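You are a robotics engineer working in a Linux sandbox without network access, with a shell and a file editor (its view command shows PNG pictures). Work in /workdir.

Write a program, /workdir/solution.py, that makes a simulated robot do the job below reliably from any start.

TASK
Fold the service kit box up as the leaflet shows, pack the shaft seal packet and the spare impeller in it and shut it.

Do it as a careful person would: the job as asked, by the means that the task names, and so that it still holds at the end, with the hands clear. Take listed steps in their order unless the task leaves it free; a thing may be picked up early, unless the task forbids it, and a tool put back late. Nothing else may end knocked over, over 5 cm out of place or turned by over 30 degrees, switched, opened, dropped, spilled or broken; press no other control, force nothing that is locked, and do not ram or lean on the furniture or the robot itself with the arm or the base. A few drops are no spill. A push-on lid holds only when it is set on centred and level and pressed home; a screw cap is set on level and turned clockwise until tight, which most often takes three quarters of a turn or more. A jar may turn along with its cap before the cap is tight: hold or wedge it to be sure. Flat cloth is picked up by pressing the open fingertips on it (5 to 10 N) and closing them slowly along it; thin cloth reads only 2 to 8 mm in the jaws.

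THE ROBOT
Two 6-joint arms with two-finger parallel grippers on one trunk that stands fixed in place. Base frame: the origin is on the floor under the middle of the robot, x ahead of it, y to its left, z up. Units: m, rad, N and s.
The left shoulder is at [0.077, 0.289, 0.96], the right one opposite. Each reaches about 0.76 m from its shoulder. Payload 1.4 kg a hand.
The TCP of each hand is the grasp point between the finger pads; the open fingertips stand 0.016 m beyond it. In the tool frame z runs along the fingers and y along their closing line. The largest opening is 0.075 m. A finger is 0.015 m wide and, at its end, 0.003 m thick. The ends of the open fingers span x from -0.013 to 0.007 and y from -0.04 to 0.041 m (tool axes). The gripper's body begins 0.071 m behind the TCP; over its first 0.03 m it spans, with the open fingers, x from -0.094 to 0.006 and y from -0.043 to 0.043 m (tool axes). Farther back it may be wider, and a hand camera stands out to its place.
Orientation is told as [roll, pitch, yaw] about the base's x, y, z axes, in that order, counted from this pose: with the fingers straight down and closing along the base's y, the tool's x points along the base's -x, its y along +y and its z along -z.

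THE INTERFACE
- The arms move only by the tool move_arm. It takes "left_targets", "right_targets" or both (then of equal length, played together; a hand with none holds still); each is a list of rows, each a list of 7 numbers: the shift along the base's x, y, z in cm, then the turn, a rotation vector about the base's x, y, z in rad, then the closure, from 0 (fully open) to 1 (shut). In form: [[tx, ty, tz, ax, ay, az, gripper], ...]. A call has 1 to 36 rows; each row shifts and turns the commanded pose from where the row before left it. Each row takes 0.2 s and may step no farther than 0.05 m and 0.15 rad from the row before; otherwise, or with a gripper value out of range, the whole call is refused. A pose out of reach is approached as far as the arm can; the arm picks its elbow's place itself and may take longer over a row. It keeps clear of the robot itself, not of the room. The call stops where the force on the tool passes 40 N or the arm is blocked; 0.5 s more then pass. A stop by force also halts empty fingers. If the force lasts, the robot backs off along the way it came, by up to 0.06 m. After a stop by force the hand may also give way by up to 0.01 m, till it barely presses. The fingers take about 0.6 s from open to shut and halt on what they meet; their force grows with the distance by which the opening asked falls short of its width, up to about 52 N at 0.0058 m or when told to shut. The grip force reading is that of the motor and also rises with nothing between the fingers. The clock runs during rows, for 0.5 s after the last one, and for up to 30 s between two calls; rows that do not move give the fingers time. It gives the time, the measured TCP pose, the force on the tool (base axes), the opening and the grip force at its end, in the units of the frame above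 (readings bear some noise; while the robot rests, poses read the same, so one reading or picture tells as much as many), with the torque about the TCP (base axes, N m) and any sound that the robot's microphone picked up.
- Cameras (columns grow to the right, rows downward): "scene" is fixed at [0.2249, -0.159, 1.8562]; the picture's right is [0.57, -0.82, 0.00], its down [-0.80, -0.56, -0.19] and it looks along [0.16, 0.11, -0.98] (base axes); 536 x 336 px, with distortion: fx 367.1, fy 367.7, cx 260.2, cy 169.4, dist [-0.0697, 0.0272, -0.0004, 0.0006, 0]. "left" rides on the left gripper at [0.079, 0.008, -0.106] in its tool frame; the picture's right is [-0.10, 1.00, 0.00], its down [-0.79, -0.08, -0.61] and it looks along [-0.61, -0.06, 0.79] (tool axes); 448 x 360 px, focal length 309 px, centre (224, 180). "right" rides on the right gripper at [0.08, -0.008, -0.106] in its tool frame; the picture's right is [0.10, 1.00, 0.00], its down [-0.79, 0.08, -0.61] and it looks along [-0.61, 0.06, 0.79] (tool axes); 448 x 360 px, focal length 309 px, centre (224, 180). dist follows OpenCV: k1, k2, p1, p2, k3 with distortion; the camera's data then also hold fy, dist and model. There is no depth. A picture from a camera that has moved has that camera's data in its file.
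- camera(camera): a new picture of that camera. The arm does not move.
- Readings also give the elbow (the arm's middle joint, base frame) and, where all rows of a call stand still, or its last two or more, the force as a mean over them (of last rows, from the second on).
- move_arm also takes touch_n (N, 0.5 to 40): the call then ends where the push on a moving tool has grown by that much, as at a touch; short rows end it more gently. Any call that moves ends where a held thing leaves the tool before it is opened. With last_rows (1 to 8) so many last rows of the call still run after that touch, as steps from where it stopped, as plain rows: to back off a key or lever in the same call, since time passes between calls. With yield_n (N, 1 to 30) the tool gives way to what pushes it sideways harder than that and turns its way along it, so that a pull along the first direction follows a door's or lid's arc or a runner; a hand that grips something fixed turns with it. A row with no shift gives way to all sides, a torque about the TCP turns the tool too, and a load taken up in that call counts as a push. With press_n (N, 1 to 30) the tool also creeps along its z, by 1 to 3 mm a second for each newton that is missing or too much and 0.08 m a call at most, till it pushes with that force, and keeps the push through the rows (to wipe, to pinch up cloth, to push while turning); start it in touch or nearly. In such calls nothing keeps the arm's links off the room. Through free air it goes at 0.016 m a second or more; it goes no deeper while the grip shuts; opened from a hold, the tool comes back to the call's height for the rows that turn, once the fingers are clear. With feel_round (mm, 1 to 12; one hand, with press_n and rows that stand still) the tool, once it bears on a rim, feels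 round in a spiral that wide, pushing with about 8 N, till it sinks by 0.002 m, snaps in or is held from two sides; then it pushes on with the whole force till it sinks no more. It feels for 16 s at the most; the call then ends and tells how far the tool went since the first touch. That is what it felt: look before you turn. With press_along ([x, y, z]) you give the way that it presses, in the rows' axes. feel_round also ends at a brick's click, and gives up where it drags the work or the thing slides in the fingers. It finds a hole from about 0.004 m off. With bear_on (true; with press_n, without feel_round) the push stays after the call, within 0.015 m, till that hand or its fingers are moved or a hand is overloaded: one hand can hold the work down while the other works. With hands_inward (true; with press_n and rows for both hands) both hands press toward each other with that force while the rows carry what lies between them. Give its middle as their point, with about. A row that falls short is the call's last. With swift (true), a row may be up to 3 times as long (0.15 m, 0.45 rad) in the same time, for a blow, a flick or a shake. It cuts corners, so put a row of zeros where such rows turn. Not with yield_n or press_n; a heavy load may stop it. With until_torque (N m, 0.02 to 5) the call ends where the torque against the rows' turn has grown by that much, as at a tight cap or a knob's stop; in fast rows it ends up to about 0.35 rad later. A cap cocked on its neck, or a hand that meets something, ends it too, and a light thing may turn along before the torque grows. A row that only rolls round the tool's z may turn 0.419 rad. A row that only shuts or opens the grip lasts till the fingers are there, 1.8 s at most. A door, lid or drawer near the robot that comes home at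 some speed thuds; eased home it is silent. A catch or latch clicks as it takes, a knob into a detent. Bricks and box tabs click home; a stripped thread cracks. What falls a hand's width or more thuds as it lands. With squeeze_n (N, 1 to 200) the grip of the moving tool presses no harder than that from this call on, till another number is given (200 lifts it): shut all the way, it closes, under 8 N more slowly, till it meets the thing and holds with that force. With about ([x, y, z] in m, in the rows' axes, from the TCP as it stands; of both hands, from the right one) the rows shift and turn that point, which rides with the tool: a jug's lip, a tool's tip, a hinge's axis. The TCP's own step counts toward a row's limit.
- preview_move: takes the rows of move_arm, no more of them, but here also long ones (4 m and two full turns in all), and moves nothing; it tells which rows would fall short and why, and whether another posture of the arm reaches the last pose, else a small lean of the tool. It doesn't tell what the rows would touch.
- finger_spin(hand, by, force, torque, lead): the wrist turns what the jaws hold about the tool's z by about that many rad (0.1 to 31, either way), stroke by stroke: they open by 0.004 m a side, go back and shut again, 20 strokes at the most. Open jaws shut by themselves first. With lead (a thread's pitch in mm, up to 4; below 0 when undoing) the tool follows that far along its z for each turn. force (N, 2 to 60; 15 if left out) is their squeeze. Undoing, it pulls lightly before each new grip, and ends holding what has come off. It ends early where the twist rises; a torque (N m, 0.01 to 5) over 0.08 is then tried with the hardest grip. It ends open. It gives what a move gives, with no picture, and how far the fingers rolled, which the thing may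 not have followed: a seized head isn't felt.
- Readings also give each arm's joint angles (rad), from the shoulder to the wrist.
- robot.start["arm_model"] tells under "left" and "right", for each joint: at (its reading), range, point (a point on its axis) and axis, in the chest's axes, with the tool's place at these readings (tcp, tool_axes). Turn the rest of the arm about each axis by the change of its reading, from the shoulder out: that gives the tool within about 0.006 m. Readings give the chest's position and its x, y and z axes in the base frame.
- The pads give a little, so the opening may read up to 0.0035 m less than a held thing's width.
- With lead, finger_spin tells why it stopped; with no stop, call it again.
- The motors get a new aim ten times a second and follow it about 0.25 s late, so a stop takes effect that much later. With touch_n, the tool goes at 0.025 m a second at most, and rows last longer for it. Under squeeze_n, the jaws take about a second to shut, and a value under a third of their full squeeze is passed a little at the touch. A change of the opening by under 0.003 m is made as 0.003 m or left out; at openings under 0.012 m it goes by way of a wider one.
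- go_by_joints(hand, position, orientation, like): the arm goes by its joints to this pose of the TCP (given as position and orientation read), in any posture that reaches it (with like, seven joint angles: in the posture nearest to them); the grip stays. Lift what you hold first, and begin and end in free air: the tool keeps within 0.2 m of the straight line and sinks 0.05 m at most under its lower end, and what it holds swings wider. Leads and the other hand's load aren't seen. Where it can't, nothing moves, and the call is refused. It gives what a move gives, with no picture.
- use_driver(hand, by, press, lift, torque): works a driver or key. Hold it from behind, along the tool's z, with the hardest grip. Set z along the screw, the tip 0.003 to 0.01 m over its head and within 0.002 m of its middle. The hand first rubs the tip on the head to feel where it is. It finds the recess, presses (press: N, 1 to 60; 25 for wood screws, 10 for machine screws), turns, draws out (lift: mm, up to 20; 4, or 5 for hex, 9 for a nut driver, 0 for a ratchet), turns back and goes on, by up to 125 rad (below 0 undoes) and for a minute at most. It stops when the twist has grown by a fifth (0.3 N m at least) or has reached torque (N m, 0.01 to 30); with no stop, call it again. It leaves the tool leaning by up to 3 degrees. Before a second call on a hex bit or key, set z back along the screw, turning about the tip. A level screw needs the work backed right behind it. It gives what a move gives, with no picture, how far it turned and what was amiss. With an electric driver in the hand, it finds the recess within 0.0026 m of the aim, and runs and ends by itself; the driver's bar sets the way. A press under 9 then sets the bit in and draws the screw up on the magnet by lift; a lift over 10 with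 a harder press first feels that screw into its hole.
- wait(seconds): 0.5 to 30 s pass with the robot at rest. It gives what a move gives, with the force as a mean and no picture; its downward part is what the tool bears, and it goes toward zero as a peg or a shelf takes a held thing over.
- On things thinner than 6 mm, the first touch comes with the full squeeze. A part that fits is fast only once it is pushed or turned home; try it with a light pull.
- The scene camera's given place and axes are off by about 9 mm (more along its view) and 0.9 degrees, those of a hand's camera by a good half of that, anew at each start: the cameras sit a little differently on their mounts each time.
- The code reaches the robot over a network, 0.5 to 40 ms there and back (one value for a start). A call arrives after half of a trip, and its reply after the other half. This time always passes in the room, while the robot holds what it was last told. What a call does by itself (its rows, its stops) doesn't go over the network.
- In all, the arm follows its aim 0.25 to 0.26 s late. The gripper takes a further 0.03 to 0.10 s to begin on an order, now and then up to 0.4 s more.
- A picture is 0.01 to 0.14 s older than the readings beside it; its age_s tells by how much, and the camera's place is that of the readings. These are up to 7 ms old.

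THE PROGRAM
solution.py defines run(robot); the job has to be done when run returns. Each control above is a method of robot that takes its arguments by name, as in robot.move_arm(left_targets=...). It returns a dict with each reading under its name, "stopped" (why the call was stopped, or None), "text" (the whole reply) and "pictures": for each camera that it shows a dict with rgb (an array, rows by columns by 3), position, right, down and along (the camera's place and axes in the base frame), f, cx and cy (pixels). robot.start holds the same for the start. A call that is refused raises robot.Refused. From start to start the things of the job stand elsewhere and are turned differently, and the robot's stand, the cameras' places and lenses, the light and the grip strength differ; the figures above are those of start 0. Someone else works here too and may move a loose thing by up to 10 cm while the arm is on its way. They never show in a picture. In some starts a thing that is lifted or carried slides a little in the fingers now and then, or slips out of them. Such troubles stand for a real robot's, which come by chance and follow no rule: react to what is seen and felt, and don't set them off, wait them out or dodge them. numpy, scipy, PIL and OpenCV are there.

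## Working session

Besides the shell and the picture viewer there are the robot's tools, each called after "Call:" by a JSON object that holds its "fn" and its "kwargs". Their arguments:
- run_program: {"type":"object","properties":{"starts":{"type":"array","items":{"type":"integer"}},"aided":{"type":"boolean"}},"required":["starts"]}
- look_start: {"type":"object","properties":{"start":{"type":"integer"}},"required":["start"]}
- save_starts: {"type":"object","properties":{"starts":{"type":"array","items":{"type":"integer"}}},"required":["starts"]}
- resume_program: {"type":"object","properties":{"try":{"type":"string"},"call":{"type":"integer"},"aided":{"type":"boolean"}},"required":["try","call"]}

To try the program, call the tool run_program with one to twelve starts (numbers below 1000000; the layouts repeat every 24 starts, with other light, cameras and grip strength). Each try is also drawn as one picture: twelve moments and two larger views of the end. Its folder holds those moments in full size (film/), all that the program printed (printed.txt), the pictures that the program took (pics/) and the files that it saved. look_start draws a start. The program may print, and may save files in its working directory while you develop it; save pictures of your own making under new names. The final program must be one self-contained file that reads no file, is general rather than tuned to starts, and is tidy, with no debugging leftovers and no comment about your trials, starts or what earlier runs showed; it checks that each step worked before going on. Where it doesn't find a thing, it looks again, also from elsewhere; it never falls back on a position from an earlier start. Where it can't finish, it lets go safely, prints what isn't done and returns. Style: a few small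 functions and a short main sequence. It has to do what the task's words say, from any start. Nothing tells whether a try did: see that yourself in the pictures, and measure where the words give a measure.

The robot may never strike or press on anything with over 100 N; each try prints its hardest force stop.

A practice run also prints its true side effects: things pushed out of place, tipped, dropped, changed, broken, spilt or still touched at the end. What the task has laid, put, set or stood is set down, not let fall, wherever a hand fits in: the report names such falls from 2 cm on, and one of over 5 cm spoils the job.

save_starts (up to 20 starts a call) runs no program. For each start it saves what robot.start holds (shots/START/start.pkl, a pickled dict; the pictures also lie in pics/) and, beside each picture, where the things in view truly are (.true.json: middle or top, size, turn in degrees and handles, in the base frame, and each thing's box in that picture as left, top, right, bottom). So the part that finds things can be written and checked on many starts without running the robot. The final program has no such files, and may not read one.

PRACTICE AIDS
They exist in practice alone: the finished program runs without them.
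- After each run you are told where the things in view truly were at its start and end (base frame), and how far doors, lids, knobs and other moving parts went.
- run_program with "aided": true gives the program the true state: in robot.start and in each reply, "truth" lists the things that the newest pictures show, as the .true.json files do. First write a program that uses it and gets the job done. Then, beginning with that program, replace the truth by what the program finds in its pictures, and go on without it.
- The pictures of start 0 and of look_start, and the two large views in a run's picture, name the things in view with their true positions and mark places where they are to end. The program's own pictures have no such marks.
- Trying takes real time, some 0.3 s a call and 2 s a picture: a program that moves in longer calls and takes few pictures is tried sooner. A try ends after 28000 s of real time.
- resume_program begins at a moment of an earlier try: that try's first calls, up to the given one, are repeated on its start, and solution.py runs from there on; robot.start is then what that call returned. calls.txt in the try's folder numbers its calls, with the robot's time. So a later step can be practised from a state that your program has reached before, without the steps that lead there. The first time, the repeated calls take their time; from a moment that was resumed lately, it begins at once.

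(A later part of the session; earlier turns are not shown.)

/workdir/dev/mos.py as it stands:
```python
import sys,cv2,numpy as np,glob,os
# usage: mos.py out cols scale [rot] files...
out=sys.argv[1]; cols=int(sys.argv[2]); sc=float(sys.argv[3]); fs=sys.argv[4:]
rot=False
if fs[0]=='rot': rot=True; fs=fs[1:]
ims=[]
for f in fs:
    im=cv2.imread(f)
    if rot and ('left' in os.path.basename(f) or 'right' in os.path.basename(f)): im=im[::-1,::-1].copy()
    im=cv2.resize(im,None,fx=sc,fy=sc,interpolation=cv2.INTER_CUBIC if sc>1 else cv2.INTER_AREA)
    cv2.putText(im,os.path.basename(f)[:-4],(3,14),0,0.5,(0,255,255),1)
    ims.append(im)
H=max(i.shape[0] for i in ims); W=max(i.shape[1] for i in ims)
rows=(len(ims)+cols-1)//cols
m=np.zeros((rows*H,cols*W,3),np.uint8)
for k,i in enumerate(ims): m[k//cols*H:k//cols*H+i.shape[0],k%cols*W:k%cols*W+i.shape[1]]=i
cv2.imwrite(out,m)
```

```bash
cd /workdir; cat dev/p2.py
```

```text
from p1b import *
import re


# ---------------------------------------------------------------- moving

class Rig:
    """The robot: moves are queued for each hand, in the box frame, and then played together."""
    adrift = set()
    tone = {}

    def __init__(self, robot):
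        self.robot = robot
        self.belief = Belief(robot.start)
        self.arms = self.belief.arms
        self.rows = {name: [] for name in HANDS}
        self.origin, self.axes = np.zeros(3), np.eye(3)

    def use_box_frame(self):
        self.origin, self.axes = self.belief.origin, self.belief.axes

    def at(self, name, commanded=False):
        """Place and axes of the hand's working point in the box frame."""
        arm = self.arms[name]
        p, R = arm.pose(arm.aim if commanded else None)
        return (p - self.origin) @ self.axes, self.axes.T @ R

    def push(self, name):
        return self.arms[name].push() @ self.axes

    def to(self, name, p=None, R=None, force=None, width=None, speed=60, spin=30):
        """Queue a straight move of the working point; what is left out stays as it is."""
        arm = self.arms[name]
        p0, R0 = self.at(name, commanded=True)
        force0, width0 = arm.force @ self.axes, arm.width
        shift = np.zeros(3) if p is None else p - p0
        rotation = np.zeros(3) if R is None else logm(R @ R0.T)
        more = np.zeros(3) if force is None else force - force0
        seconds = np.linalg.norm([shift / speed, rotation / (spin * DEG), more / 15], axis=1).max()
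        count = max(1, int(np.ceil(seconds / 0.2)))
        for u in np.arange(1, count + 1) / count:
            self.rows[name].append(arm.row(
                self.origin + self.axes @ (p0 + u * shift), self.axes @ expm(u * rotation) @ R0,
                self.axes @ (force0 + u * more), width0 if width is None else width0 + u * (width - width0)))

    def stay(self, name, count=1):
        closure = float(np.clip(1 - self.arms[name].width / OPEN, 0, 1))
        self.rows[name] += [[0.0] * 6 + [closure]] * count

    def travel(self, name, p, R, width=None):
        """Queue a move through free air, joint by joint, that does not sink below both of its ends."""
        arm = self.arms[name]
        start = arm.aim + arm.slack(arm.aim)
        goal = solve(arm.shoulder, self.origin + self.axes @ (p - R @ arm.point), self.axes @ R)[0]
        share = np.linspace(0, 1, 25)
        poses = [chain(arm.shoulder, start + u * (goal - start))[:2] for u in share]
        length = sum(max(np.linalg.norm(b[0] - a[0]) / 36, np.linalg.norm(logm(b[1] @ a[1].T)) / 0.11)
                     for a, b in zip(poses, poses[1:]))
        count = int(length * 1.15) + 1
        for u in np.arange(1, count + 1) / count:
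            tcp, axes = chain(arm.shoulder, start + u * (goal - start))[:2]
            self.rows[name].append(arm.row(tcp + axes @ arm.point, axes, np.zeros(3),
                                           arm.width if width is None else width))

    def play(self, **options):
        """Send what is queued."""
        count = max(map(len, self.rows.values()))
        for name in HANDS:
            if self.rows[name]:
                self.stay(name, count - len(self.rows[name]))
        rows, self.rows = {n: r for n, r in self.rows.items() if r}, {name: [] for name in HANDS}
        for i in range(0, count, 36):
            reply = self.note(self.robot.move_arm(**{n + "_targets": r[i:i + 36] for n, r in rows.items()}, **options))
            if reply["stopped"]:
                for name in rows:
                    self.arms[name].rest()
                raise Stuck("a move was cut short: " + reply["stopped"])
            for metres, radians in re.findall(r"short by ([\d.]+) m and ([\d.]+) rad", reply["text"]):
                self.adrift.update(rows)
                if float(metres) > 0.02 or float(radians) > 0.06:
                    raise Stuck("a move fell short")

    def resync(self, name):
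        """In free air, make the commanded pose a known one again."""
        arm = self.arms[name]
        tcp, R = chain(arm.shoulder, arm.joints)[:2]
        orientation = Rotation.from_matrix(R @ upright(180).T).as_euler("xyz")
        arm.rest()
        self.note(self.robot.go_by_joints(hand=name, position=list(tcp / 1000), orientation=list(orientation)))
        self.adrift.discard(name)

    def note(self, reply):
        for name, arm in self.arms.items():
            if name + "_position" in reply:
                arm.read(reply)
        self.grip = {name: reply.get(name + "_grasp_force", 0) for name in HANDS}
        return reply

    def picture(self, camera):
        return self.note(self.robot.camera(camera=camera))["pictures"][camera]

    def look(self, name):
        """Refresh the belief from this hand's camera."""
        picture, belief = self.picture(name), self.belief
        share = belief.see_box(name, picture)
        if share < 0.75:
            overview = Overview(belief.hand_view(name, picture), self.arms.values(), self.tone.get(name))
            place, yaw, agrees = overview.find_box(belief.origin, belief.x[3] + np.arange(-30, 31, 2), belief.angles)
            if agrees > 0.7 and np.linalg.norm(place - belief.origin) < 130:
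                belief.place_box(place, yaw)
                share = belief.see_box(name, picture)
        self.use_box_frame()
        return share

    def joints_for(self, name, p, R):
        """Joint angles and reach margin for poses of the fingertips in the box frame."""
        return solve(self.arms[name].shoulder, self.origin + (p - R @ TIP) @ self.axes.T, self.axes @ R)


def leaning(toward, degrees):
    """The turn that makes fingers that point down point toward a heading."""
    return turn(np.cross(heading(toward), Z), degrees)


def calibrate(rig, name):
    """Look at the flat blank from several postures to learn where this arm and its camera truly are."""
    axes = np.array([leaning(toward, lean) @ upright(side) for lean in (10, 28)
                     for toward in range(0, 360, 45) for side in range(0, 360, 30)])
    places = 110 * Z - 40 * axes[:, :, 2] * [1, 1, 0]
    joints, margin = rig.joints_for(name, places, axes)
    usable = np.flatnonzero((margin > 0.12) & (np.abs(joints[:, 5]) < 1.4))
    wrists = joints[usable, 3:] * [1, 1, 0.5]
    chosen = [np.linalg.norm(wrists - wrists.mean(0), axis=1).argmin()]
    while len(chosen) < 5:
        chosen.append(np.linalg.norm(wrists[:, None] - wrists[chosen], axis=2).min(1).argmax())
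    pictures = []
    for i in sorted(usable[chosen], key=lambda i: joints[i, 5]):
        rig.travel(name, places[i], axes[i], width=OPEN)
        rig.stay(name)
        rig.play()
        pictures.append(rig.picture(name))
        print(name, rig.belief.see_box(name, pictures[-1]))
    rig.belief.see_fingertips(name, pictures)
    rig.use_box_frame()
```

```bash
cd /workdir; cat dev/p3.py
```

```text
from p2 import *
from itertools import product
from scipy.spatial.distance import cdist
HOLD = 18

# ---------------------------------------------------------------- choosing postures

# balls that cover an open hand, from its TCP: fingers, body, wrist, camera; then two for the forearm
BALLS = np.array([[0, 38, 6], [0, -38, 6], [-28, 38, -50], [-28, -38, -50], [-44, 0, -100], [-44, 0, -166],
                  [85, 0, -120], [25, 0, -110]], float)
RADII = vec(10, 10, 42, 42, 62, 70, 30, 28, 68, 55)
READY = {"left": vec(300, 330, 930), "right": vec(300, -330, 930)}


def other(name):
    return HANDS[name == "left"]


def rate(rig, name, tips, axes, force, opening=OPEN):
    """How well an arm follows each path (1 is comfortable, below 0 impossible), and where its balls pass.

    The robot's own guards watch the commanded posture, which a press leads far beyond the true one: both count.
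    """
    shoulder = rig.arms[name].shoulder
    joints, margin = rig.joints_for(name, tips, axes)
    tcp, R, joint_axes, points = chain(shoulder, joints)
    lever = np.cross(joint_axes, (tcp + R @ TIP)[..., None, :] - points)
    lag = np.sum(lever * (force @ rig.axes.T)[..., None, :], -1) / STIFFNESS
    margin = np.min([margin, 0.03 + np.minimum(joints + lag - JOINT_LOW, JOINT_HIGH - joints - lag).min(-1),
                     5 * (0.25 - np.abs(lag).max(-1))], 0)
    joints = np.concatenate([joints, joints + lag], -2)
    tcp, R, _, points = chain(shoulder, joints)
    spread = np.tile(np.broadcast_to(opening / OPEN, len(force)), 2)[:, None, None] * Y + X + Z
    balls = np.concatenate([tcp[..., None, :] + spread * BALLS @ R.swapaxes(-1, -2), points[..., 3:4, :],
                            0.6 * points[..., 3:4, :] + 0.4 * points[..., 2:3, :]], -2)
    x, z = balls[..., :8, 0], balls[..., :8, 2]
    trunk = np.hypot(np.maximum(x - 140, 0), np.maximum(np.abs(z - 843) - 53, 0)) - np.clip(RADII[:8], 30, 58)
    camera = z[..., :margin.shape[-1], 6].min(-1) - TABLE - 45
    worst = np.min([margin.min(-1) / 0.15, trunk.min((-1, -2)) / 20, camera / 20], 0)
    return np.minimum(worst, 1) - 0.1 * np.abs(joints[..., 5]).max(-1), balls


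def clearance(points, tips, axes, opening):
    """Distance from a hand in each pose to the nearest of the points."""
    local = np.einsum("...ki,...ij->...kj", points - tips[..., None, :], axes)
    x, y, back = local[..., 0], np.abs(local[..., 1]) - opening / 2, -local[..., 2]
    fingers = np.max([-back, x - 7, (-x - 6 - 1.1 * back) / 1.5, -x - 96, (y - 3 - 0.5 * back) / 1.1, y - 58], 0)
    return np.minimum(fingers, np.linalg.norm(local + TIP - BALLS[6], axis=-1) - 35).min(-1)


def postures(leans, step):
    """Tool axes with the fingers leaning in all directions and the camera on all sides, and their lean."""
    choices = list(product(leans, range(0, 360, step), range(0, 360, step)))
    return np.array([leaning(toward, lean) @ upright(side) for lean, toward, side in choices]), np.array(choices)[:, 0]


def level_postures(leans, step):
    """Tool axes with both fingertips at one height, and their lean."""
    choices = list(product(leans, range(0, 360, step)))
    return np.array([leaning(side, lean) @ upright(side) for lean, side in choices]), np.abs(choices)[:, 0]


PUSH_AXES, PUSH_LEAN = postures((8, 18, 28, 38), 30)


def panel_frame(rig, name, **angles):
    """Rotation and shift of a panel in the box frame, with some creases set to other angles."""
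    values = [angles.get(n, rig.belief.angle(n)) for n in NAMES]
    rotations, shifts = fold_up(np.zeros(3), 0, values)[:2]
    return (rotations, shifts) if name is None else (rotations[NAMES.index(name)], shifts[NAMES.index(name)])


def raised_card(rig, *states):
    """Outline points of the card that stand above the table, now and in the states to come."""
    points = []
    for angles in ({},) + states:
        rotations, shifts = panel_frame(rig, None, **angles)
        points.append((np.einsum("nij,nj->ni", rotations[EDGE_PANEL], EDGE_POINT) + shifts[EDGE_PANEL])[::3])
    points = np.concatenate(points)
    return np.r_[points[points[:, 2] > 12], [-1000 * Z]]


class Holds:
    """Ways for one hand to keep the box still: fingertip places, tool axes, costs, and the force it presses with."""

    def __init__(self, tips, axes, cost, press):
        self.tips, self.axes, self.cost, self.press = tips, axes, cost, press


def pins(rig, places, *states):
    """Both fingertips of the open hand press the card down."""
    axes, lean = level_postures(range(-30, 31, 10), 15)
    tips, axes, lean = np.repeat(places, len(axes), 0), np.tile(axes, (len(places), 1, 1)), np.tile(lean, len(places))
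    room = clearance(raised_card(rig, *states), tips, axes, OPEN)
    return Holds(tips + 6 * np.abs(axes[:, 2, :1]) * Z, axes, lean / 150 + np.maximum(1.5 - room / 6, 0), HOLD)


def grips(walls):
    """The jaws take a raised side wall from above."""
    choices = list(product(walls, (-45, -20, 5, 30, 50), (90, 270), (-20, -10, 0, 10, 20, 30)))
    return Holds(np.array([vec(m * SIDE, y, 26) for m, y, _, _ in choices]),
                 np.array([leaning(side, -lean) @ upright(side) for _, _, side, lean in choices]),
                 np.array([abs(lean) / 150 for *_, lean in choices]), 0)


def best_of(scores, places, count):
    """The highest scores in each neighbourhood of places."""
    group = np.unique(np.round(places / 20), axis=0, return_inverse=True)[1].ravel()
    order = np.argsort(-scores)
    return np.concatenate([order[group[order] == g][:count] for g in range(group.max() + 1)])


def share_out(rig, tips, axes, force, opening, cost, holds):
    """Pick the working hand and one of its paths, and the other hand's hold."""
    best = (-np.inf,)
    for name in HANDS:
        work, a = rate(rig, name, tips, axes, force, opening)
        hold, b = rate(rig, other(name), holds.tips[:, None] + [0 * Z, 70 * Z], np.stack([holds.axes] * 2, 1),
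                       np.array([-holds.press * Z, 0 * Z]))
        work, hold = work - cost, hold - holds.cost
        shortlist = best_of(hold, holds.tips, 30)
        for i in sorted(best_of(work, tips[:, 1], 20), key=lambda i: -work[i]):
            twist = np.abs(np.cross(tips[i] - holds.tips[shortlist, None], force)[..., 2]).max(-1) * (holds.press > 0)
            total = work[i] + hold[shortlist] - np.maximum(twist - 170, 0) / 100
            j, total = shortlist[total > best[0]], total[total > best[0]]
            if len(j):
                gap = cdist(b[j, ::2].reshape(-1, 3), a[i].reshape(-1, 3)).reshape(len(j), 2, len(RADII), -1, len(RADII))
                gap = (gap.min((1, 3)) - RADII - RADII[:, None]).min((1, 2))
                total += np.minimum(gap / 12 - 2.5, 0)
                k = total.argmax()
                best = max(best, (total[k], name, i, j[k], (work[i], hold[j[k]], gap[k])))
    return best


# ---------------------------------------------------------------- holding and moving the box

def withdraw(rig, *names):
    """Let go, lift the hands off and take them to their own sides."""
    for name in names:
        arm = rig.arms[name]
        if arm.width == 0:
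            arm.width = 40
            rig.stay(name, 4)
            rig.play()
        rig.to(name, force=np.zeros(3))
        arm.point = TIP
        p = rig.at(name, commanded=True)[0]
        rig.to(name, p + max(0, 100 - p[2]) * Z, speed=100)
        rig.travel(name, (READY[name] - rig.origin) @ rig.axes, rig.axes.T @ leaning(0, 15) @ upright(180), width=OPEN)
        rig.play()
        if name in rig.adrift:
            rig.resync(name)


def approach(rig, name, tip, axes):
    rig.arms[name].point = TIP
    rig.travel(name, tip, axes, width=OPEN)
    rig.stay(name)
    rig.play()
    return rig.look(name)


def take_hold(rig, name, holds, j):
    place = holds.tips[j]
    seen = approach(rig, name, place + 80 * Z, holds.axes[j])
    if holds.press:
        rig.to(name, place + 14 * Z, speed=100)
        rig.to(name, place, speed=25)
        rig.to(name, force=-holds.press * Z)
    else:
        rig.to(name, place, speed=100)
        rig.stay(name)
        rig.to(name, width=25, speed=30)
        rig.stay(name, 2)
        rig.arms[name].width = 0
        rig.stay(name, 6)
    rig.play(squeeze_n=25)
    rig.debug(f"hold {seen:.2f}", name)


def team_up(rig, tips, axes, force, opening, cost, holds):
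    """Hold the box with one hand and bring the other to the start of the best path. Returns that hand and path."""
    score, name, i, j, parts = share_out(rig, tips, axes, force, opening, cost, holds)
    print(name, np.array(parts), "z", axes[i, 0, :, 2] * 10, "x", axes[i, 0, :, 0] * 10, "hold", holds.tips[j], holds.axes[j, :, 2] * 10, holds.axes[j, :, 0] * 10)
    take_hold(rig, other(name), holds, j)
    rig.belief.loosen(2, 1.5)
    print("look", round(approach(rig, name, tips[i, 0], axes[i, 0]), 2))
    return name, i


def slide_box(rig, centre, yaw, holds):
    """Take hold of the box and slide it over the table to another place."""
    shift, twist = (vec(*centre, rig.origin[2]) - rig.origin) @ rig.axes, yaw - rig.belief.x[3]
    stages = [(0, 70), (0, 0), (0.5, 0), (1, 0), (1, 70)]
    tips = np.stack([holds.tips @ turn(Z, u * twist).T + u * shift + up * Z for u, up in stages], 1)
    axes = np.stack([turn(Z, u * twist) @ holds.axes for u, _ in stages], 1)
    force = np.array([-holds.press * Z * (up == 0) for _, up in stages])
    scores = {name: rate(rig, name, tips, axes, force)[0] - holds.cost for name in HANDS}
    name = max(HANDS, key=lambda n: scores[n].max())
    j = scores[name].argmax()
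    print("slide", name, scores[name][j], holds.tips[j])
    take_hold(rig, name, holds, j)
    p0, R0 = rig.at(name)
    count = int(max(np.linalg.norm(tips[j, 3] - tips[j, 1]) / 10, abs(twist) / 3)) + 1
    drag = 0.33 * holds.press * unit(tips[j, 3] - tips[j, 1] + 1e-6)
    for u in np.arange(1, count + 1) / count:
        T = turn(Z, u * twist)
        rig.to(name, T @ holds.tips[j] + u * shift + 2 * Z * (holds.press == 0), T @ holds.axes[j], force=drag - holds.press * Z)
    rig.to(name, force=-holds.press * Z)
    rig.play()
    rig.debug("slid", name)
    p1, R1 = rig.at(name)
    turned = logm(R1 @ R0.T)[2] / DEG
    rig.belief.x[:2] += (rig.axes @ (p1 - turn(Z, turned) @ p0))[:2]
    rig.belief.x[3] += turned
    rig.belief.loosen(8, 4)
    rig.use_box_frame()
    rig.arms[name].width = max(rig.arms[name].width, 40)
    rig.stay(name, 4)
    rig.play()
    rig.to(name, force=np.zeros(3))
    rig.to(name, rig.at(name, commanded=True)[0] + 90 * Z, speed=100)
    rig.stay(name)
    rig.play()
    print("look", round(rig.look(name), 2))
    withdraw(rig, name)


DRAG_PLACES = np.array([[x, y, CARD] for x in (-60, 0, 60) for y in (-160, -105, -50, 0, 50, 105, 160, 240)]
                       + [[x, y, CARD] for x in (-112, 112) for y in (-50, 0, 50)])


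def drag_blank(rig, centre, yaw, press=9):
    """Slide and turn the flat blank under the fingertips of both hands."""
    shift, twist = (vec(*centre, rig.origin[2]) - rig.origin) @ rig.axes, yaw - rig.belief.x[3]

    def moved(places, u):
        return places @ turn(Z, u * twist).T + u * shift

    stages = [(0, 70), (0, 0), (0.5, 0), (1, 0), (1, 70)]
    axes, lean = postures((5, 15, 25), 45)
    tips = np.stack([moved(DRAG_PLACES, u) + up * Z for u, up in stages], 1)
    force = np.array([-press * Z * (up == 0) for _, up in stages])
    scores, balls, picks = [], [], []
    for name in HANDS:
        score, passed = rate(rig, name, np.repeat(tips[:, None], len(axes), 1),
                             np.broadcast_to(axes[:, None], (len(tips), len(axes), 5, 3, 3)), force, 0)
        picks.append((score - lean / 100).argmax(1))
        scores.append((score - lean / 100).max(1))
        balls.append(passed[np.arange(len(tips)), picks[-1]])
    gap = (np.linalg.norm(balls[0][:, None, :, :, None] - balls[1][:, :, None], axis=-1) - RADII - RADII[:, None]).min((2, 3, 4))
    total = (scores[0][:, None] + scores[1] + np.minimum(gap / 12 - 3, 0)
             + np.minimum(cdist(DRAG_PLACES, DRAG_PLACES) / 300, 1))
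    pair = np.unravel_index(total.argmax(), total.shape)
    print("drag", total[pair], DRAG_PLACES[list(pair)].ravel(), gap[pair])
    places = dict(zip(HANDS, DRAG_PLACES[list(pair)]))
    for name, i, pick in zip(HANDS, pair, picks):
        approach(rig, name, places[name] + 70 * Z, axes[pick[i]])
    for name, place in places.items():
        rig.to(name, place + 14 * Z, width=1)
        rig.to(name, place, speed=25)
        rig.to(name, force=-press * Z)
    rig.play()
    before = np.array([rig.at(name)[0] for name in HANDS])
    count = int(max(np.linalg.norm(moved(p, 1) - p) for p in before) / 10) + 1
    for u in np.arange(1, count + 1) / count:
        for name, place in zip(HANDS, before):
            drag = 0.35 * press * unit(moved(place, u + 0.01) - moved(place, u) + 1e-9)
            rig.to(name, moved(place, u), force=drag - press * Z, speed=200)
    for name in HANDS:
        rig.stay(name, 2)
    rig.play()
    after = np.array([rig.at(name)[0] for name in HANDS])
    rig.debug(f"dragged {(after - moved(before, 1)).ravel()}")
    for name in HANDS:
        rig.to(name, force=-press * Z)
        rig.to(name, force=np.zeros(3))
        rig.to(name, rig.at(name, commanded=True)[0] + 70 * Z, speed=100)
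        rig.to(name, width=OPEN)
        rig.stay(name, 4)
    rig.play()
    turned = np.angle(complex(*(after[0] - after[1])[:2]) / complex(*(before[0] - before[1])[:2]), deg=True)
    rig.belief.place_box(rig.origin + rig.axes @ (after - before @ turn(Z, turned).T).mean(0), rig.belief.x[3] + turned)
    print("looks", [round(rig.look(name), 2) for name in HANDS])
    withdraw(rig, *HANDS)


# ---------------------------------------------------------------- folding

def jaws_across(out, side, lean, tilt):
    """Tool axes with the jaws closing across a crease; the fingers lean along it and tilt toward the free edge."""
    along = np.cross(out, Z)
    return turn(along, tilt) @ turn(out, lean) @ upright(np.arctan2(along[1], along[0]) / DEG + side)


def finger(out, axes, opening):
    """The fingertip that lies farther along `out`, in the tool frame."""
    return TIP + np.sign(out @ axes[:, 1]) * opening / 2 * Y


def poses(out, paths):
    """Hand poses for stations of (place of the fingertip farther along `out`, tool axes, opening)."""
    return (np.array([[place + R @ (TIP - finger(out, R, opening)) for place, R, opening in path] for path in paths]),
            np.array([[R for _, R, _ in path] for path in paths]))


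# flap: point on its crease, direction to its free edge, length, where along the crease a hand may take it
FLAPS = {"flap": (FLAP * Y, Y, 44.7, (-35, 0, 35)), "inner": (-136.5 * Y, -Y, 49.3, (-12, 0, 12))}
for _m, _tag in ((1, "+"), (-1, "-")):
    FLAPS["side" + _tag] = (_m * SIDE * X, _m * X, 53.5, (-40, -20, 0, 20, 40))
    FLAPS["wing" + _tag] = (_m * WING * X + 215 * Y, _m * X, 45.5, (-15, 0, 15))
EDGE_PUSH = 8.3
HOOK = 28.0


def hook_place(out, length, angle, tilt):
    """The fingertip behind a flap that stands at this angle, 13 mm inside its edge."""
    c, s = np.cos(angle * DEG), np.sin(angle * DEG)
    radius, behind = length - 13, CARD / 2 + 13 / np.tan(min(angle - tilt, 90) * DEG)
    return (radius * c + behind * s) * out + max(4, CARD / 2 + radius * s - behind * c) * Z


def lift_edge(rig, name, edge, out, length, axes):
    """Press a finger's pad against a flat flap's edge and carry the edge up by friction. Tells whether it came."""
    holder = other(name)
    held = rig.arms[holder].force @ rig.axes
    rig.to(name, edge + 9 * out + 16 * Z, axes, speed=100)
    rig.stay(name)
    rig.to(name, edge + 9 * out, speed=25)
    rig.to(name, force=-4 * Z)
    rig.to(name, edge, force=-4 * Z - 6 * out, speed=15)
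    rig.to(holder, force=held + 2 * out)
    rig.stay(name, 2)
    rig.play()
    rig.debug("at edge", name)
    crease = rig.at(name)[0] * [1, 1, 0] + edge[2] * Z - length * out
    rig.to(name, force=-2 * Z - EDGE_PUSH * out)
    rig.to(holder, force=held + (EDGE_PUSH - 4.5) * out)
    for angle in np.r_[0:21:1.5, 21:40:3]:
        T = turn(np.cross(out, Z), angle)
        rig.to(name, crease + length * T @ out, force=T @ (min(0.3 + angle / 4.5, 3.7) * Z - EDGE_PUSH * out))
    rig.stay(name, 15)
    rig.play()
    rig.debug("lifted", name)
    came = np.linalg.norm(rig.at(name)[0] - rig.at(name, commanded=True)[0]) < 22
    rig.to(name, force=np.zeros(3))
    rig.to(holder, force=held)
    rig.to(name, crease + (length + 12) * out + 38 * Z)
    return came


def sweep(rig, name, push, stations, rows_held=40):
    """Carry a panel through stations of (place, tool axes, opening, point of the hand, pushing direction, other force).

    The soft arm only keeps to the path if it is led by the panel's resistance, so that push is corrected on the way.
    """
    most = push + 4
    for k, (place, axes, opening, point, normal, force) in enumerate(stations + stations[-1:] * 4):
        rig.arms[name].point = point
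        rig.to(name, place, axes, (push * normal + force) * (k > 0), opening, speed=30)
        if k and k % 2 == 0:
            rig.stay(name)
            rig.play()
            push = np.clip(push + np.clip((place - rig.at(name)[0]) @ normal / 9, -1.2, 1.2), 0.5, most)
            if k % 4 == 0: rig.debug(f"swept {place} {push:.1f}", name)
    rig.stay(name, rows_held)
    rig.play()
    rig.debug("held", name)
    return push


def fold_flap(rig, panel, holds, over):
    """Lift a flap's edge, hook the finger behind it, carry it past upright and hold it till the crease has set."""
    crease, out, length, slides = FLAPS[panel]
    along, angles = np.abs(np.cross(out, Z)), np.linspace(15, over, 13)
    choices = list(product(slides, (0, 180), range(-24, 25, 6), (-8, -18, -28)))

    def path(slide, side, lean, tilt, angles):
        start = crease + slide * along + 6 * abs(np.sin(lean * DEG)) * Z
        tilts, openings = np.interp(angles, (40, 110), (-7, tilt)), np.interp(angles, (60, 100), (OPEN, HOOK))
        return [(start + length * out + up * Z, jaws_across(out, side, lean, -7), OPEN) for up in (80, 0)] + [
            (start + hook_place(out, length, a, t), jaws_across(out, side, lean, t), opening)
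            for a, t, opening in zip(angles, tilts, openings)]

    cost = np.array([(lean / 35) ** 2 + abs(slide) / 300 + tilt / 100 for slide, _, lean, tilt in choices])
    forces = np.array([0 * Z, -3 * Z - EDGE_PUSH * out, -3 * out, -3 * out, -3 * Z - 2 * out])
    name, i = team_up(rig, *poses(out, [path(*c, vec(60, 100, over)) for c in choices]), forces,
                      vec(OPEN, OPEN, OPEN, HOOK, HOOK), cost, holds)
    print(panel, choices[i])
    _, (edge, axes, _), *stations = path(*choices[i], angles)
    rig.arms[name].point = finger(out, axes, OPEN)
    if not any(lift_edge(rig, name, edge, out, length, jaws_across(out, *choices[i][1:3], tilt))
               for tilt in (-7, -4, -10, -6, -3, -12)):
        raise Stuck("the " + panel + " could not be lifted")
    rig.to(name, edge + 12 * out + 5 * Z, axes)
    rig.play(); rig.debug("released", name)
    turns = [turn(np.cross(out, Z), angle) for angle in angles]
    sweep(rig, name, 4.0, [(place, axes, opening, finger(out, axes, opening), T @ Z, T @ out * np.interp(angle, (40, 90), (-4, 0)))
                           for (place, axes, opening), angle, T in zip(stations, angles, turns)])
    for place, axes, _ in stations[:4:-1]:
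        rig.to(name, place, axes, force=np.zeros(3))
    withdraw(rig, name, other(name))
    rig.belief.loosen(3, 1)
    rig.belief.expect(panel, 0.58 * over, 6)


BASE_PLACES = np.array([[x, y, CARD] for x in range(-40, 41, 20) for y in range(-60, 61, 20)])
LID_PLACES = np.array([[x, y, CARD] for x in (-45, -20, 0, 20, 45) for y in (170, 190, 210, 230)])


# the shut fingers up to 18 mm above their tips
SHUT_TIP = np.array([[x - 1.1 * up * (x < 0), y + np.sign(y) * 0.35 * up, -up] for x in (-6, 6) for y in (-3, 3) for up in (0, 18)])


def fold_ear(rig, m, n, holds, over=128):
    """Push an ear in with the shut fingers and hold it till its crease has set."""
    panel = ("front" if n < 0 else "back") + " ear" + "+-"[m < 0]

    def contact(angle):
        R, t = panel_frame(rig, panel, **{panel: angle})
        return R @ vec(m * 122, n * (EAR + 40), 0) + t, R[:, 2]

    angles = np.linspace(rig.belief.angle(panel) - 18, over, 13)
    places, normals = map(np.array, zip(*map(contact, angles)))
    bulk = np.einsum("aij,kj,si->ask", PUSH_AXES, SHUT_TIP, normals).max(2)
    paths = places - bulk[..., None] * normals
    tips = np.concatenate([paths[:, :1] + 60 * Z, paths[:, ::4]], 1)
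    name, i = team_up(rig, tips, np.stack([PUSH_AXES] * 5, 1), 1.8 * np.r_[[0 * Z], normals[::4]], 0,
                      PUSH_LEAN / 50 + bulk.max(1) / 25, holds)
    rig.to(name, paths[i, 0] + 40 * Z, width=1)
    rig.stay(name, 4)
    sweep(rig, name, 1.8, [(place, PUSH_AXES[i], 1, TIP, normal, 0) for place, normal in zip(paths[i], normals)])
    for place in paths[i, :4:-1]:
        rig.to(name, place, force=np.zeros(3))
    withdraw(rig, name, other(name))
    rig.belief.loosen(3, 1)
    rig.belief.expect(panel, 0.58 * over, 8)


def roll_front(rig, holds):
    """Raise the front wall, roll its inner wall over the ears and squeeze the two together till the tabs click."""
    def inner_face(front, roll, radius=36):
        R, t = panel_frame(rig, "inner", front=front, top=roll / 2, inner=roll / 2)
        return R @ vec(0, -136.5 - radius, 0) + t, R[:, 2]

    # front wall's angle, roll of the inner wall, the fingers' tilt and their opening
    steps = [(18, 0, 30, 1), (35, 0, 30, 1), (50, 0, 30, 1), (65, 0, 30, 1), (78, 0, 30, 1), (90, 0, 30, 1),
             (90, 18, 30, 1), (90, 36, 30, 20), (90, 54, 25, 40), (90, 72, 20, 55), (90, 90, 15, 55), (90, 105, 10, 50), (90, 120, 5, 45)]

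    def path(slide, side, lean, steps):
        stations = []
        for front, roll, tilt, opening in steps:
            place, normal = inner_face(front, roll)
            axes = jaws_across(-Y, side, lean, -tilt)
            stations.append((place + slide * X, axes, opening, finger(Y, axes, opening + 3), normal, 0))
        return stations
```

```bash
cd /workdir; cat dev/p1b.py; cat dev/devkit.py; cat dev/dry.py; cat dev/scan.py; cat dev/last.sh
```

```text
from p1 import *


# ---------------------------------------------------------------- the table seen from above

CELL = 4.0
GRID = np.stack([*np.meshgrid(np.arange(0, 1000, CELL), np.arange(-600, 720, CELL), indexing="ij"),
                 np.full((250, 330), TABLE)], -1)


def cells(points):
    """Column and row in the grid."""
    return ((points[..., :2] - GRID[0, 0, :2]) / CELL)[..., ::-1]


def disc(radius):
    return cv2.getStructuringElement(cv2.MORPH_ELLIPSE, (2 * int(radius) + 1,) * 2)


def grown(mask, radius):
    return cv2.dilate(mask.astype(np.uint8), disc(radius)) > 0


def blobs(mask, smallest_radius):
    """The connected parts of a mask, largest first, without what is thin."""
    count, labels, stats, _ = cv2.connectedComponentsWithStats(
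        cv2.morphologyEx(mask.astype(np.uint8), cv2.MORPH_OPEN, disc(smallest_radius)))
    return [labels == 1 + i for i in np.argsort(-stats[1:, cv2.CC_STAT_AREA])[:12]]


def filled(mask):
    """The convex hull of a mask."""
    hull = np.zeros(mask.shape, np.uint8)
    if mask.any():
        cv2.fillConvexPoly(hull, cv2.convexHull(cv2.findNonZero(mask.astype(np.uint8))), 1)
    return hull > 0


def distance_to(mask):
    return CELL * cv2.distanceTransform((~mask).astype(np.uint8), cv2.DIST_L2, 5)


def tones(view):
    """Warmth (red over blue) and lightness of every pixel, as logarithms."""
    level = np.log(gaussian_filter(view.rgb, (0.7, 0.7, 0)) + 4)
    return level[..., 0] - level[..., 2], level.mean(2)


def table_tone(warmth, lightness):
    """Warmth and lightness of the table, which is the coolest large and bright area."""
    bright = lightness > np.percentile(lightness, 90) - 0.6
    counts, edges = np.histogram(warmth[bright], np.arange(-0.6, 1, 0.01))
    counts = gaussian_filter(counts.astype(float), 1.5)
    peaks = (counts >= np.roll(counts, 1)) & (counts >= np.roll(counts, -1)) & (counts > 0.3 * counts.max())
    tone = edges[peaks.argmax()] + 0.005
    return tone, np.median(lightness[bright & (np.abs(warmth - tone) < 0.03)])


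def silhouette(eye, origin, yaw, angles):
    """The grid cells that the box hides from a camera."""
    mask = np.zeros(GRID.shape[:2], np.uint8)
    for R, t, (corners, _, _) in zip(*fold_up(origin, yaw, angles)[:2], OUTLINES):
        ray = np.c_[corners, np.full(len(corners), CARD)] @ R.T + t - eye
        spots = cells(eye + ray * (TABLE - eye[2]) / np.minimum(ray[:, 2:], -1))
        cv2.fillConvexPoly(mask, np.round(16 * spots).astype(np.int32), 1, shift=4)
    return mask > 0


class Overview:
    """A picture laid out on the table's plane."""

    def __init__(self, view, arms, tone=None):
        self.eye = view.position
        uv = view.project(GRID)
        hidden = covered(view, [hull for arm in arms for hull in hand_hulls(arm)], 4)
        self.seen = (sample(hidden.astype(np.float32), uv, 1) < 0.5) & ((GRID - self.eye) @ view.axes[:, 2] > 30)
        warmth, lightness = (sample(image, uv) for image in tones(view))
        ahead = self.seen & (GRID[..., 0] > 300) & (GRID[..., 0] < 750) & (np.abs(GRID[..., 1]) < 400)
        self.tone = tone or table_tone(warmth[ahead], lightness[ahead])
        self.warmth, self.lightness = warmth - self.tone[0], lightness - self.tone[1]

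    def find_box(self, origin, yaws, angles):
        """The place and yaw at which the box's silhouette covers the most card, and how much of it agrees."""
        card = (np.clip((self.warmth - 0.33) / 0.1, -1, 1) * self.seen * (self.lightness > -1.2)).astype(np.float32)
        card[self.seen & (self.lightness <= -1.2)] = -0.3
        column, row = np.round(cells(origin)).astype(int)
        origin, best = GRID[row, column], (-np.inf,)
        for yaw in yaws:
            shape = silhouette(self.eye, origin, yaw, angles)
            kernel = 2 * shape.astype(np.float32) - grown(shape, 4)
            rows, columns = np.nonzero(kernel)
            top, left = min(rows.min(), row), min(columns.min(), column)
            response = cv2.filter2D(card, -1, kernel[top:rows.max() + 1, left:columns.max() + 1],
                                    anchor=(int(column - left), int(row - top)), borderType=cv2.BORDER_CONSTANT)
            at = np.unravel_index(response.argmax(), response.shape)
            best = max(best, (response[at], yaw, at))
        place = GRID[best[2]]
        shape = silhouette(self.eye, place, best[1], angles) & self.seen
        return place, best[1], np.sum(card[shape] > 0) / max(shape.sum(), 800)

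    def find_furniture(self, box):
        """The table's top and the standing leaflet, given the cells that the box hides."""
        lit = self.seen & (self.lightness > -0.6)
        bare = blobs(lit & (np.abs(self.warmth) < 0.06) | box, 3)
        cream = blobs(lit & (self.warmth > 0.08) & ~grown(box, 5) & filled(bare[0] | (GRID[..., 0] > 600)), 3)
        return filled(bare[0] & ~box), filled(cream[0]) if cream and cream[0].sum() > 600 else np.zeros_like(box)

    def find_items(self, allowed):
        """The middles of the blue packet and of the brass impeller, where they are seen."""
        found = {}
        for name, mask, area, height in (("packet", self.warmth < -0.1, 70 * 50, 18),
                                         ("impeller", self.warmth > 0.07, np.pi * 27 ** 2, 16)):
            mask = cv2.morphologyEx((mask & self.seen & allowed).astype(np.uint8), cv2.MORPH_CLOSE, disc(2))
            parts = [b for b in blobs(mask, 3) if 0.4 < b.sum() * CELL ** 2 / area < 3]
            if parts:
                part = min(parts, key=lambda b: abs(np.log(b.sum() * CELL ** 2 / area / 1.3)) + 2 - 2 * b.sum() / filled(b).sum())
                ray = GRID[part].mean(0) - self.eye
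                found[name] = (self.eye + ray * (1 + height / 2 / ray[2])) * [1, 1, 0] + TABLE * Z
        return found
import sys,os,pickle,glob,time,numpy as np,cv2
np.set_printoptions(precision=1,suppress=True,linewidth=220)
SHORT={'left side':'side-','right side':'side+','left front ear':'front ear-','right front ear':'front ear+','left back ear':'back ear-','right back ear':'back ear+',
 'front wall':'front','wall top':'top','inner wall':'inner','back wall':'back','lid':'lid','lid flap':'flap','left lid wing':'wing-','right lid wing':'wing+'}
AB={'side-':'s-','side+':'s+','front ear-':'fe-','front ear+':'fe+','back ear-':'be-','back ear+':'be+','front':'fr','top':'tp','inner':'in','back':'bk','lid':'ld','flap':'fl','wing-':'w-','wing+':'w+'}
class Spy:
    "wraps the robot: counts calls, keeps the truth"
    def __init__(s,robot):
        s.r=robot; s.start=robot.start; s.Refused=robot.Refused; s.T={}; s.n=0; s.pics=[]; s.take(robot.start)
    def take(s,r):
        if 'clock' in r: s.clock=r['clock']
        if 'left_position' in r: s.last=r
        t=r.get('truth',[]); t=t if isinstance(t,list) else t['things']
        for x in t: n=x['name'].replace('service kit box ',''); s.T[SHORT.get(n,n)]=x
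    def __getattr__(s,k):
        f=getattr(s.r,k)
        def g(**kw):
            r=f(**kw); s.n+=1; s.take(r)
            if k!='preview_move':
                odd=[l for l in r['text'].split('\n') if l and not l.startswith(('stops so far','left_','right_','clock','chest','left joints','right joints'))]
                if odd and k!='camera': print('   !',s.n,str(odd)[:300])
            if k=='camera': s.pics.append(dict(n=s.n,cam=kw['camera'],pic=r['pictures'][kw['camera']],r={a:b for a,b in s.last.items() if a.startswith(('left_','right_'))},T=dict(s.T)))
            return r
        return g
    def ang(s,n): return s.T[n]['now']
    def box(s): b=s.T['service kit box']; return np.array(b['centre'])*1000,b['yaw']
def show(rig,tag,hands='',est=False):
    s=rig.robot; o=[f'{s.n} {tag}']
    for h,a in rig.arms.items():
        if h[0] in hands: o.append(f"{h[0]}:"+'%.0f,%.0f,%.0f'%tuple(rig.at(h)[0])+' P%.0f,%.0f,%.0f'%tuple(rig.push(h))+f" w{a.opening:.1f} g{s.last[h+'_grasp_force']:.0f}")
    if 'service kit box' in s.T:
        c,y=s.box(); b=np.r_[c,y,s.T['service kit box']['tilt']]; old=s.__dict__.setdefault('old',{})
        if est or np.abs(b-old.get('b',0)).max()>2.5: o.append(f"box{c.round().astype(int)} {y:.0f} t{b[4]:.0f}"); old['b']=b
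        for n,t in s.T.items():
            if 'now' in t and (abs(t['now']-old.get(n,0))>1 or est and abs(t['now'])>1.5): o.append(f"{AB[n]}={t['now']:.0f}"); old[n]=t['now']
    if est: o.append(f"| est{rig.belief.x[:4]} "+' '.join(f"{AB[n]}={rig.belief.angle(n):.0f}" for n in AB if abs(rig.belief.angle(n))>0.9))
    print(*o)
def key(r): return f"{r['clock']:.1f}_"+'_'.join(f'{v:.3f}' for v in list(r['left_position'])+list(r['right_position']))
def staged(robot,Rig,stages):
    "runs the stages; after each one a checkpoint is saved, which a resumed run picks up"
    sys.stdout=open('log.txt','w',buffering=1)
    spy=Spy(robot); first=0; rig=None
    if robot.start['clock']>0:
        best=None
        for f in glob.glob('/workdir/dev/ck/*.key'):
            v=np.loadtxt(f); d=abs(v[0]-spy.clock)*0.003+np.abs(v[1:]-np.r_[spy.last['left_position'],spy.last['right_position']]).sum()
            if best is None or d<best[0]: best=(d,f)
        print('resume',best); rig,name,spy.T,spy.n=pickle.load(open(best[1][:-4]+'.pkl','rb')); rig.robot=spy; spy.take(robot.start); rig.note(robot.start)
        for h,a in rig.arms.items(): a.cal=rig.belief.x[rig.belief.CAL[h]]
        first=[f.__name__ for f in stages].index(name)+1
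    else: rig=Rig(spy)
    try:
        for f in stages[first:]:
            f(rig); spy.take(spy.wait(seconds=0.5)); show(rig,'== '+f.__name__,est=True)
            rig.robot=None; p=f"/workdir/dev/ck/{os.path.basename(os.getcwd())}_{f.__name__}"
            pickle.dump((rig,f.__name__,spy.T,spy.n),open(p+'.pkl','wb')); rig.robot=spy
            np.savetxt(p+'.key',np.r_[spy.clock,spy.last['left_position'],spy.last['right_position']])
    except Exception:
        import traceback; print(traceback.format_exc()[-1500:]); show(rig,'failed','lr',True)
    pickle.dump(spy.pics,open('pics.pkl','wb'))
"dry run: python3 dev/dry.py CHECKPOINT stage... ; arms follow their aims exactly"
import sys; sys.path.insert(0,'/workdir/dev'); sys.path.insert(0,'/workdir')
import solution as S, pickle, collections, time
from solution import *
class Fake:
    n=0; clock=0; T={}; last=collections.defaultdict(lambda:9.0)
    def ang(s,n): return 0
    def box(s): return np.zeros(3),0
def play(g,**o):
    for h,r in g.rows.items():
        r=np.array(r)
        if len(r):
            a,b=np.linalg.norm(r[:,:3],axis=1).max(),np.linalg.norm(r[:,3:6],axis=1).max()
            if a>5 or b>0.15: print('  ROW TOO LONG',h,a,b)
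        arm=g.arms[h]; arm.joints=arm.aim; arm.opening=arm.width if arm.width>0 else 60
    def bl(arm):
        tcp,R,_,p=chain(arm.shoulder,arm.sent); return np.r_[tcp+BALLS*[1,arm.opening/75,1]@R.T,p[3:4],0.6*p[3:4]+0.4*p[2:3]]
    gap=(cdist(*map(bl,g.arms.values()))-RADII-RADII[:,None]).min()
    if gap<15: print('  GAP',round(gap))
    g.rows={h:[] for h in HANDS}; g.grip={h:9 for h in HANDS}
Rig.play=play; Rig.picture=lambda g,c:None; Rig.look=lambda g,h:1; Rig.debug=lambda *a:None; S.trueang=S.truebox=lambda g:None; S.show=lambda *a,**k:None
g=pickle.load(open('/workdir/dev/ck/'+sys.argv[1]+'.pkl','rb'))[0]; g.robot=Fake()
for h,a in g.arms.items(): a.cal=g.belief.x[g.belief.CAL[h]]
for n in sys.argv[2:]:
    t=time.time(); getattr(S,n)(g); print('==',n,round(time.time()-t,1))
"python3 dev/scan.py OP angles x,y,yaw ... : plan scores"
import sys; sys.path.insert(0,'/workdir/dev'); sys.path.insert(0,'/workdir')
import solution as S, p3, pickle
from solution import *
class Done(Exception): pass
def team(rig,tips,axes,force,opening,cost,holds):
    r=share_out(rig,tips,axes,force,opening,cost,holds); raise Done('%5.2f %s %s'%(r[0],r[1][0],np.array(r[4][:3]).round(1)))
p3.team_up=team
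g=pickle.load(open('/workdir/dev/ck/030_start21_calib.pkl','rb'))[0]
for kv in sys.argv[2].split(','):
    if '=' in kv: k,v=kv.split('='); g.belief.expect(k.replace('_',' '),float(v),1)
for p in sys.argv[3:]:
    x,y,yaw=map(float,p.split(',')); g.belief.x[:2]=x,y; g.belief.x[3]=yaw; g.use_box_frame(); o=[]
    for op in sys.argv[1].split(','):
        try: getattr(S,op)(g)
        except Done as e: o.append(str(e))
    print(p,*o,sep=' | ',flush=True)
#!/bin/bash
# prints log of newest run and makes a mosaic of its pictures
cd /workdir; R=$(ls -d runs/*/ | sort -V | tail -1); echo $R
cat $R/log.txt 2>/dev/null | grep -v "^    \|^  File\|^resume\|^Traceback\|stops so far.: [0-9]*.\]" | cut -c1-260 | tail -${4:-80}
python3 dev/mos.py dev/out/m.png ${1:-4} ${2:-0.9} rot $(ls $R/pics/*.png | grep -v /000_ | tail -${3:-12})
```

```bash
cd /workdir; ls runs | tail -5; ls runs/062_start21; ls runs/062_start21/pics | head -80; cat runs/062_start21/log.txt | tail -60
```

```text
058_start21
059_start21
060_start21
061_start21
062_start21
calls.txt
film
film.png
log.txt
pics
pics.pkl
printed.txt
solution.py
074_left.json
074_left.png
078_right.json
078_right.png
100_scene.json
100_scene.png
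103_right.json
103_right.png
107_left.json
107_left.png
128_scene.json
128_scene.png
131_left.json
131_left.png
137_left.json
137_left.png
142_right.json
142_right.png
145_left.json
145_left.png
155_scene.json
155_scene.png
158_left.json
158_left.png
161_right.json
161_right.png
171_scene.json
171_scene.png
resume (np.float64(0.0006999999999999784), '/workdir/dev/ck/061_start21_move2.key')
right [ 1.   0.8 16.5] z [ 1.2  2.1 -9.7] x [-0.3  9.8  2.1] hold [40. 20.  4.] [-1.7  0.4 -9.8] [-9.5  2.5  1.7]
56 hold 0.84 l:40,20,2 P0,1,-17 w75.0 g0 box[426  47 741] 54 t0
look 0.97
side- (0, 0, -12, -28)
59 at edge r:-137,-0,1 P6,0,-5 w75.0 g0
61 lifted r:-130,-1,27 P9,0,-0 w75.0 g0 s-=27
62 released r:-152,1,6 P0,-1,1 w75.0 g0 s-=10
63 swept 36 [-128.6    0.    13.5] 4.1 r:-133,-1,16 P7,1,-2 w75.0 g1 s-=21
64 swept 56 [-114.8    0.    32.5] 5.8 r:-127,-1,27 P7,1,0 w75.0 g0 s-=35
65 swept 76 [-97.4   0.   41.8] 3.6 r:-81,-1,48 P4,-0,-0 w55.5 g1 s-=97
66 swept 97 [-83.1   0.   43.1] 2.2 r:-71,-3,50 P3,0,-2 w31.5 g1 s-=109
67 swept 118 [-69.1   0.   39.4] 2.1 r:-66,0,42 P3,-0,-1 w28.5 g1 s-=118
68 swept 138 [-57.4   0.   31. ] 2.2 r:-56,0,34 P2,0,-4 w28.5 g0 fe-=-1 s-=135 be-=-1
69 swept 138 [-57.4   0.   31. ] 2.4 r:-56,0,34 P3,0,-4 w28.5 g0
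70 swept 138 [-57.4   0.   31. ] 2.5 r:-56,0,34 P3,0,-4 w28.5 g0
72 over [-57.4   0.   31. ] r:-55,0,34 P3,0,-4 w28.5 g0 fe-=-3 be-=-3
76 == side1 box[427  48 741] 54 t0 fe-=-1 s-=80 be-=-1 | est[431.7  39.  743.9  53.6] s-=80
left [ 1.1  0.8 -0.2] z [-1.2  0.  -9.9] x [ 0. 10. -0.] hold [-40.  60.   6.] [ 5.  -0.  -8.7] [-8.7  0.  -5. ]
79 hold 0.99 r:-45,62,1 P1,0,-18 w74.5 g0
look 0.94
side+ (40, 180, 0, -28)
82 at edge l:137,39,-0 P-6,-0,-2 w75.0 g0
84 lifted l:128,38,28 P-10,-0,3 w75.0 g0 s+=31
85 released l:153,38,6 P-0,0,1 w75.0 g0 s+=12
86 swept 36 [128.6  40.   12.2] 4.0 l:131,41,14 P-6,-1,3 w75.0 g0 s+=25
87 swept 56 [114.8  40.   31.3] 4.2 l:117,42,32 P-5,-0,1 w75.0 g1 s+=51
88 swept 76 [97.4 40.  40.5] 3.9 l:95,42,42 P-4,-0,-0 w56.8 g2 s+=77
89 swept 97 [83.1 40.  41.9] 3.9 l:83,41,45 P-4,-0,-1 w31.6 g2 s+=96
90 swept 118 [69.1 40.  38.1] 3.9 l:68,41,41 P-4,0,-3 w27.8 g0 s+=116
91 swept 138 [57.4 40.  29.7] 4.1 l:56,40,33 P-3,0,-5 w27.7 g0 be+=-1 s+=135 fe+=-1
92 swept 138 [57.4 40.  29.7] 4.3 l:56,40,33 P-3,0,-5 w27.7 g0
93 swept 138 [57.4 40.  29.7] 4.4 l:55,40,33 P-3,0,-5 w27.7 g0 be+=-3 fe+=-3
95 over [57.4 40.  29.7] l:55,40,32 P-3,0,-5 w27.7 g0 s+=136
99 == side2 box[427  48 742] 54 t0 s-=80 be+=-1 s+=81 fe+=-1 | est[431.3  37.4 744.4  53.5] s-=80 s+=80
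slide left 0.9807872770187743 [86.5  5.  26. ]
102 hold 1.00 l:86,7,21 P-0,-0,2 w2.3 g25 s+=90
103 slid l:72,65,27 P-0,-0,1 w2.3 g25 box[373  69 744] 56 t1 s+=89
look 1.0
108 == move3 box[373  69 742] 56 t0 s-=80 s+=81 | est[379.3  56.6 744.5  55.6] s-=79 s+=80
left [ 0.7  0.9 43.4] z [-1.2 -0.7 -9.9] x [-8.6 -5.   1.4] hold [-86.5  50.   26. ] [  0.   0. -10.] [ -0. -10.   0.]
111 hold 0.43 r:-86,48,23 P-0,0,1 w2.3 g25 s-=90
look 0.77
114 swept 32 l:85,-113,33 P-1,0,0 w0.0 g8 s+=88 fe+=11
115 swept 79 l:65,-106,41 P-1,1,-1 w0.0 g8 box[372  67 747] 56 t3 s-=94 s+=91 fe+=37
117 over l:54,-89,48 P-1,2,0 w0.0 g9 box[366  70 751] 57 t6 s-=97 fe+=57
122 == ear1 box[367  69 742] 57 t0 s-=80 s+=81 fe+=32 | est[377.4  58.5 744.7  55.3] s-=80 s+=81 fe+=32
right [ 0.8  0.9 35.2] z [ 0.   1.4 -9.9] x [-8.7  5.   0.7] hold [86.5 50.  26. ] [-0.  -1.7 -9.8] [ 0.   9.8 -1.7]
125 hold 0.89 l:86,50,24 P0,0,-0 w2.3 g32 s+=90
look 0.91
128 swept 32 r:-88,-119,36 P0,1,-2 w0.0 g11 fe-=13 s-=88
129 swept 79 r:-53,-93,42 P-0,1,-1 w0.0 g11 fe-=63
131 over r:-56,-57,41 P-0,1,-1 w0.0 g11 fe-=122 s-=78
136 == ear2 box[365  70 741] 56 t0 fe-=72 s-=77 s+=81 fe+=32 | est[371.   59.7 745.1  54.7] s-=77 s+=80 fe-=72 fe+=32
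```

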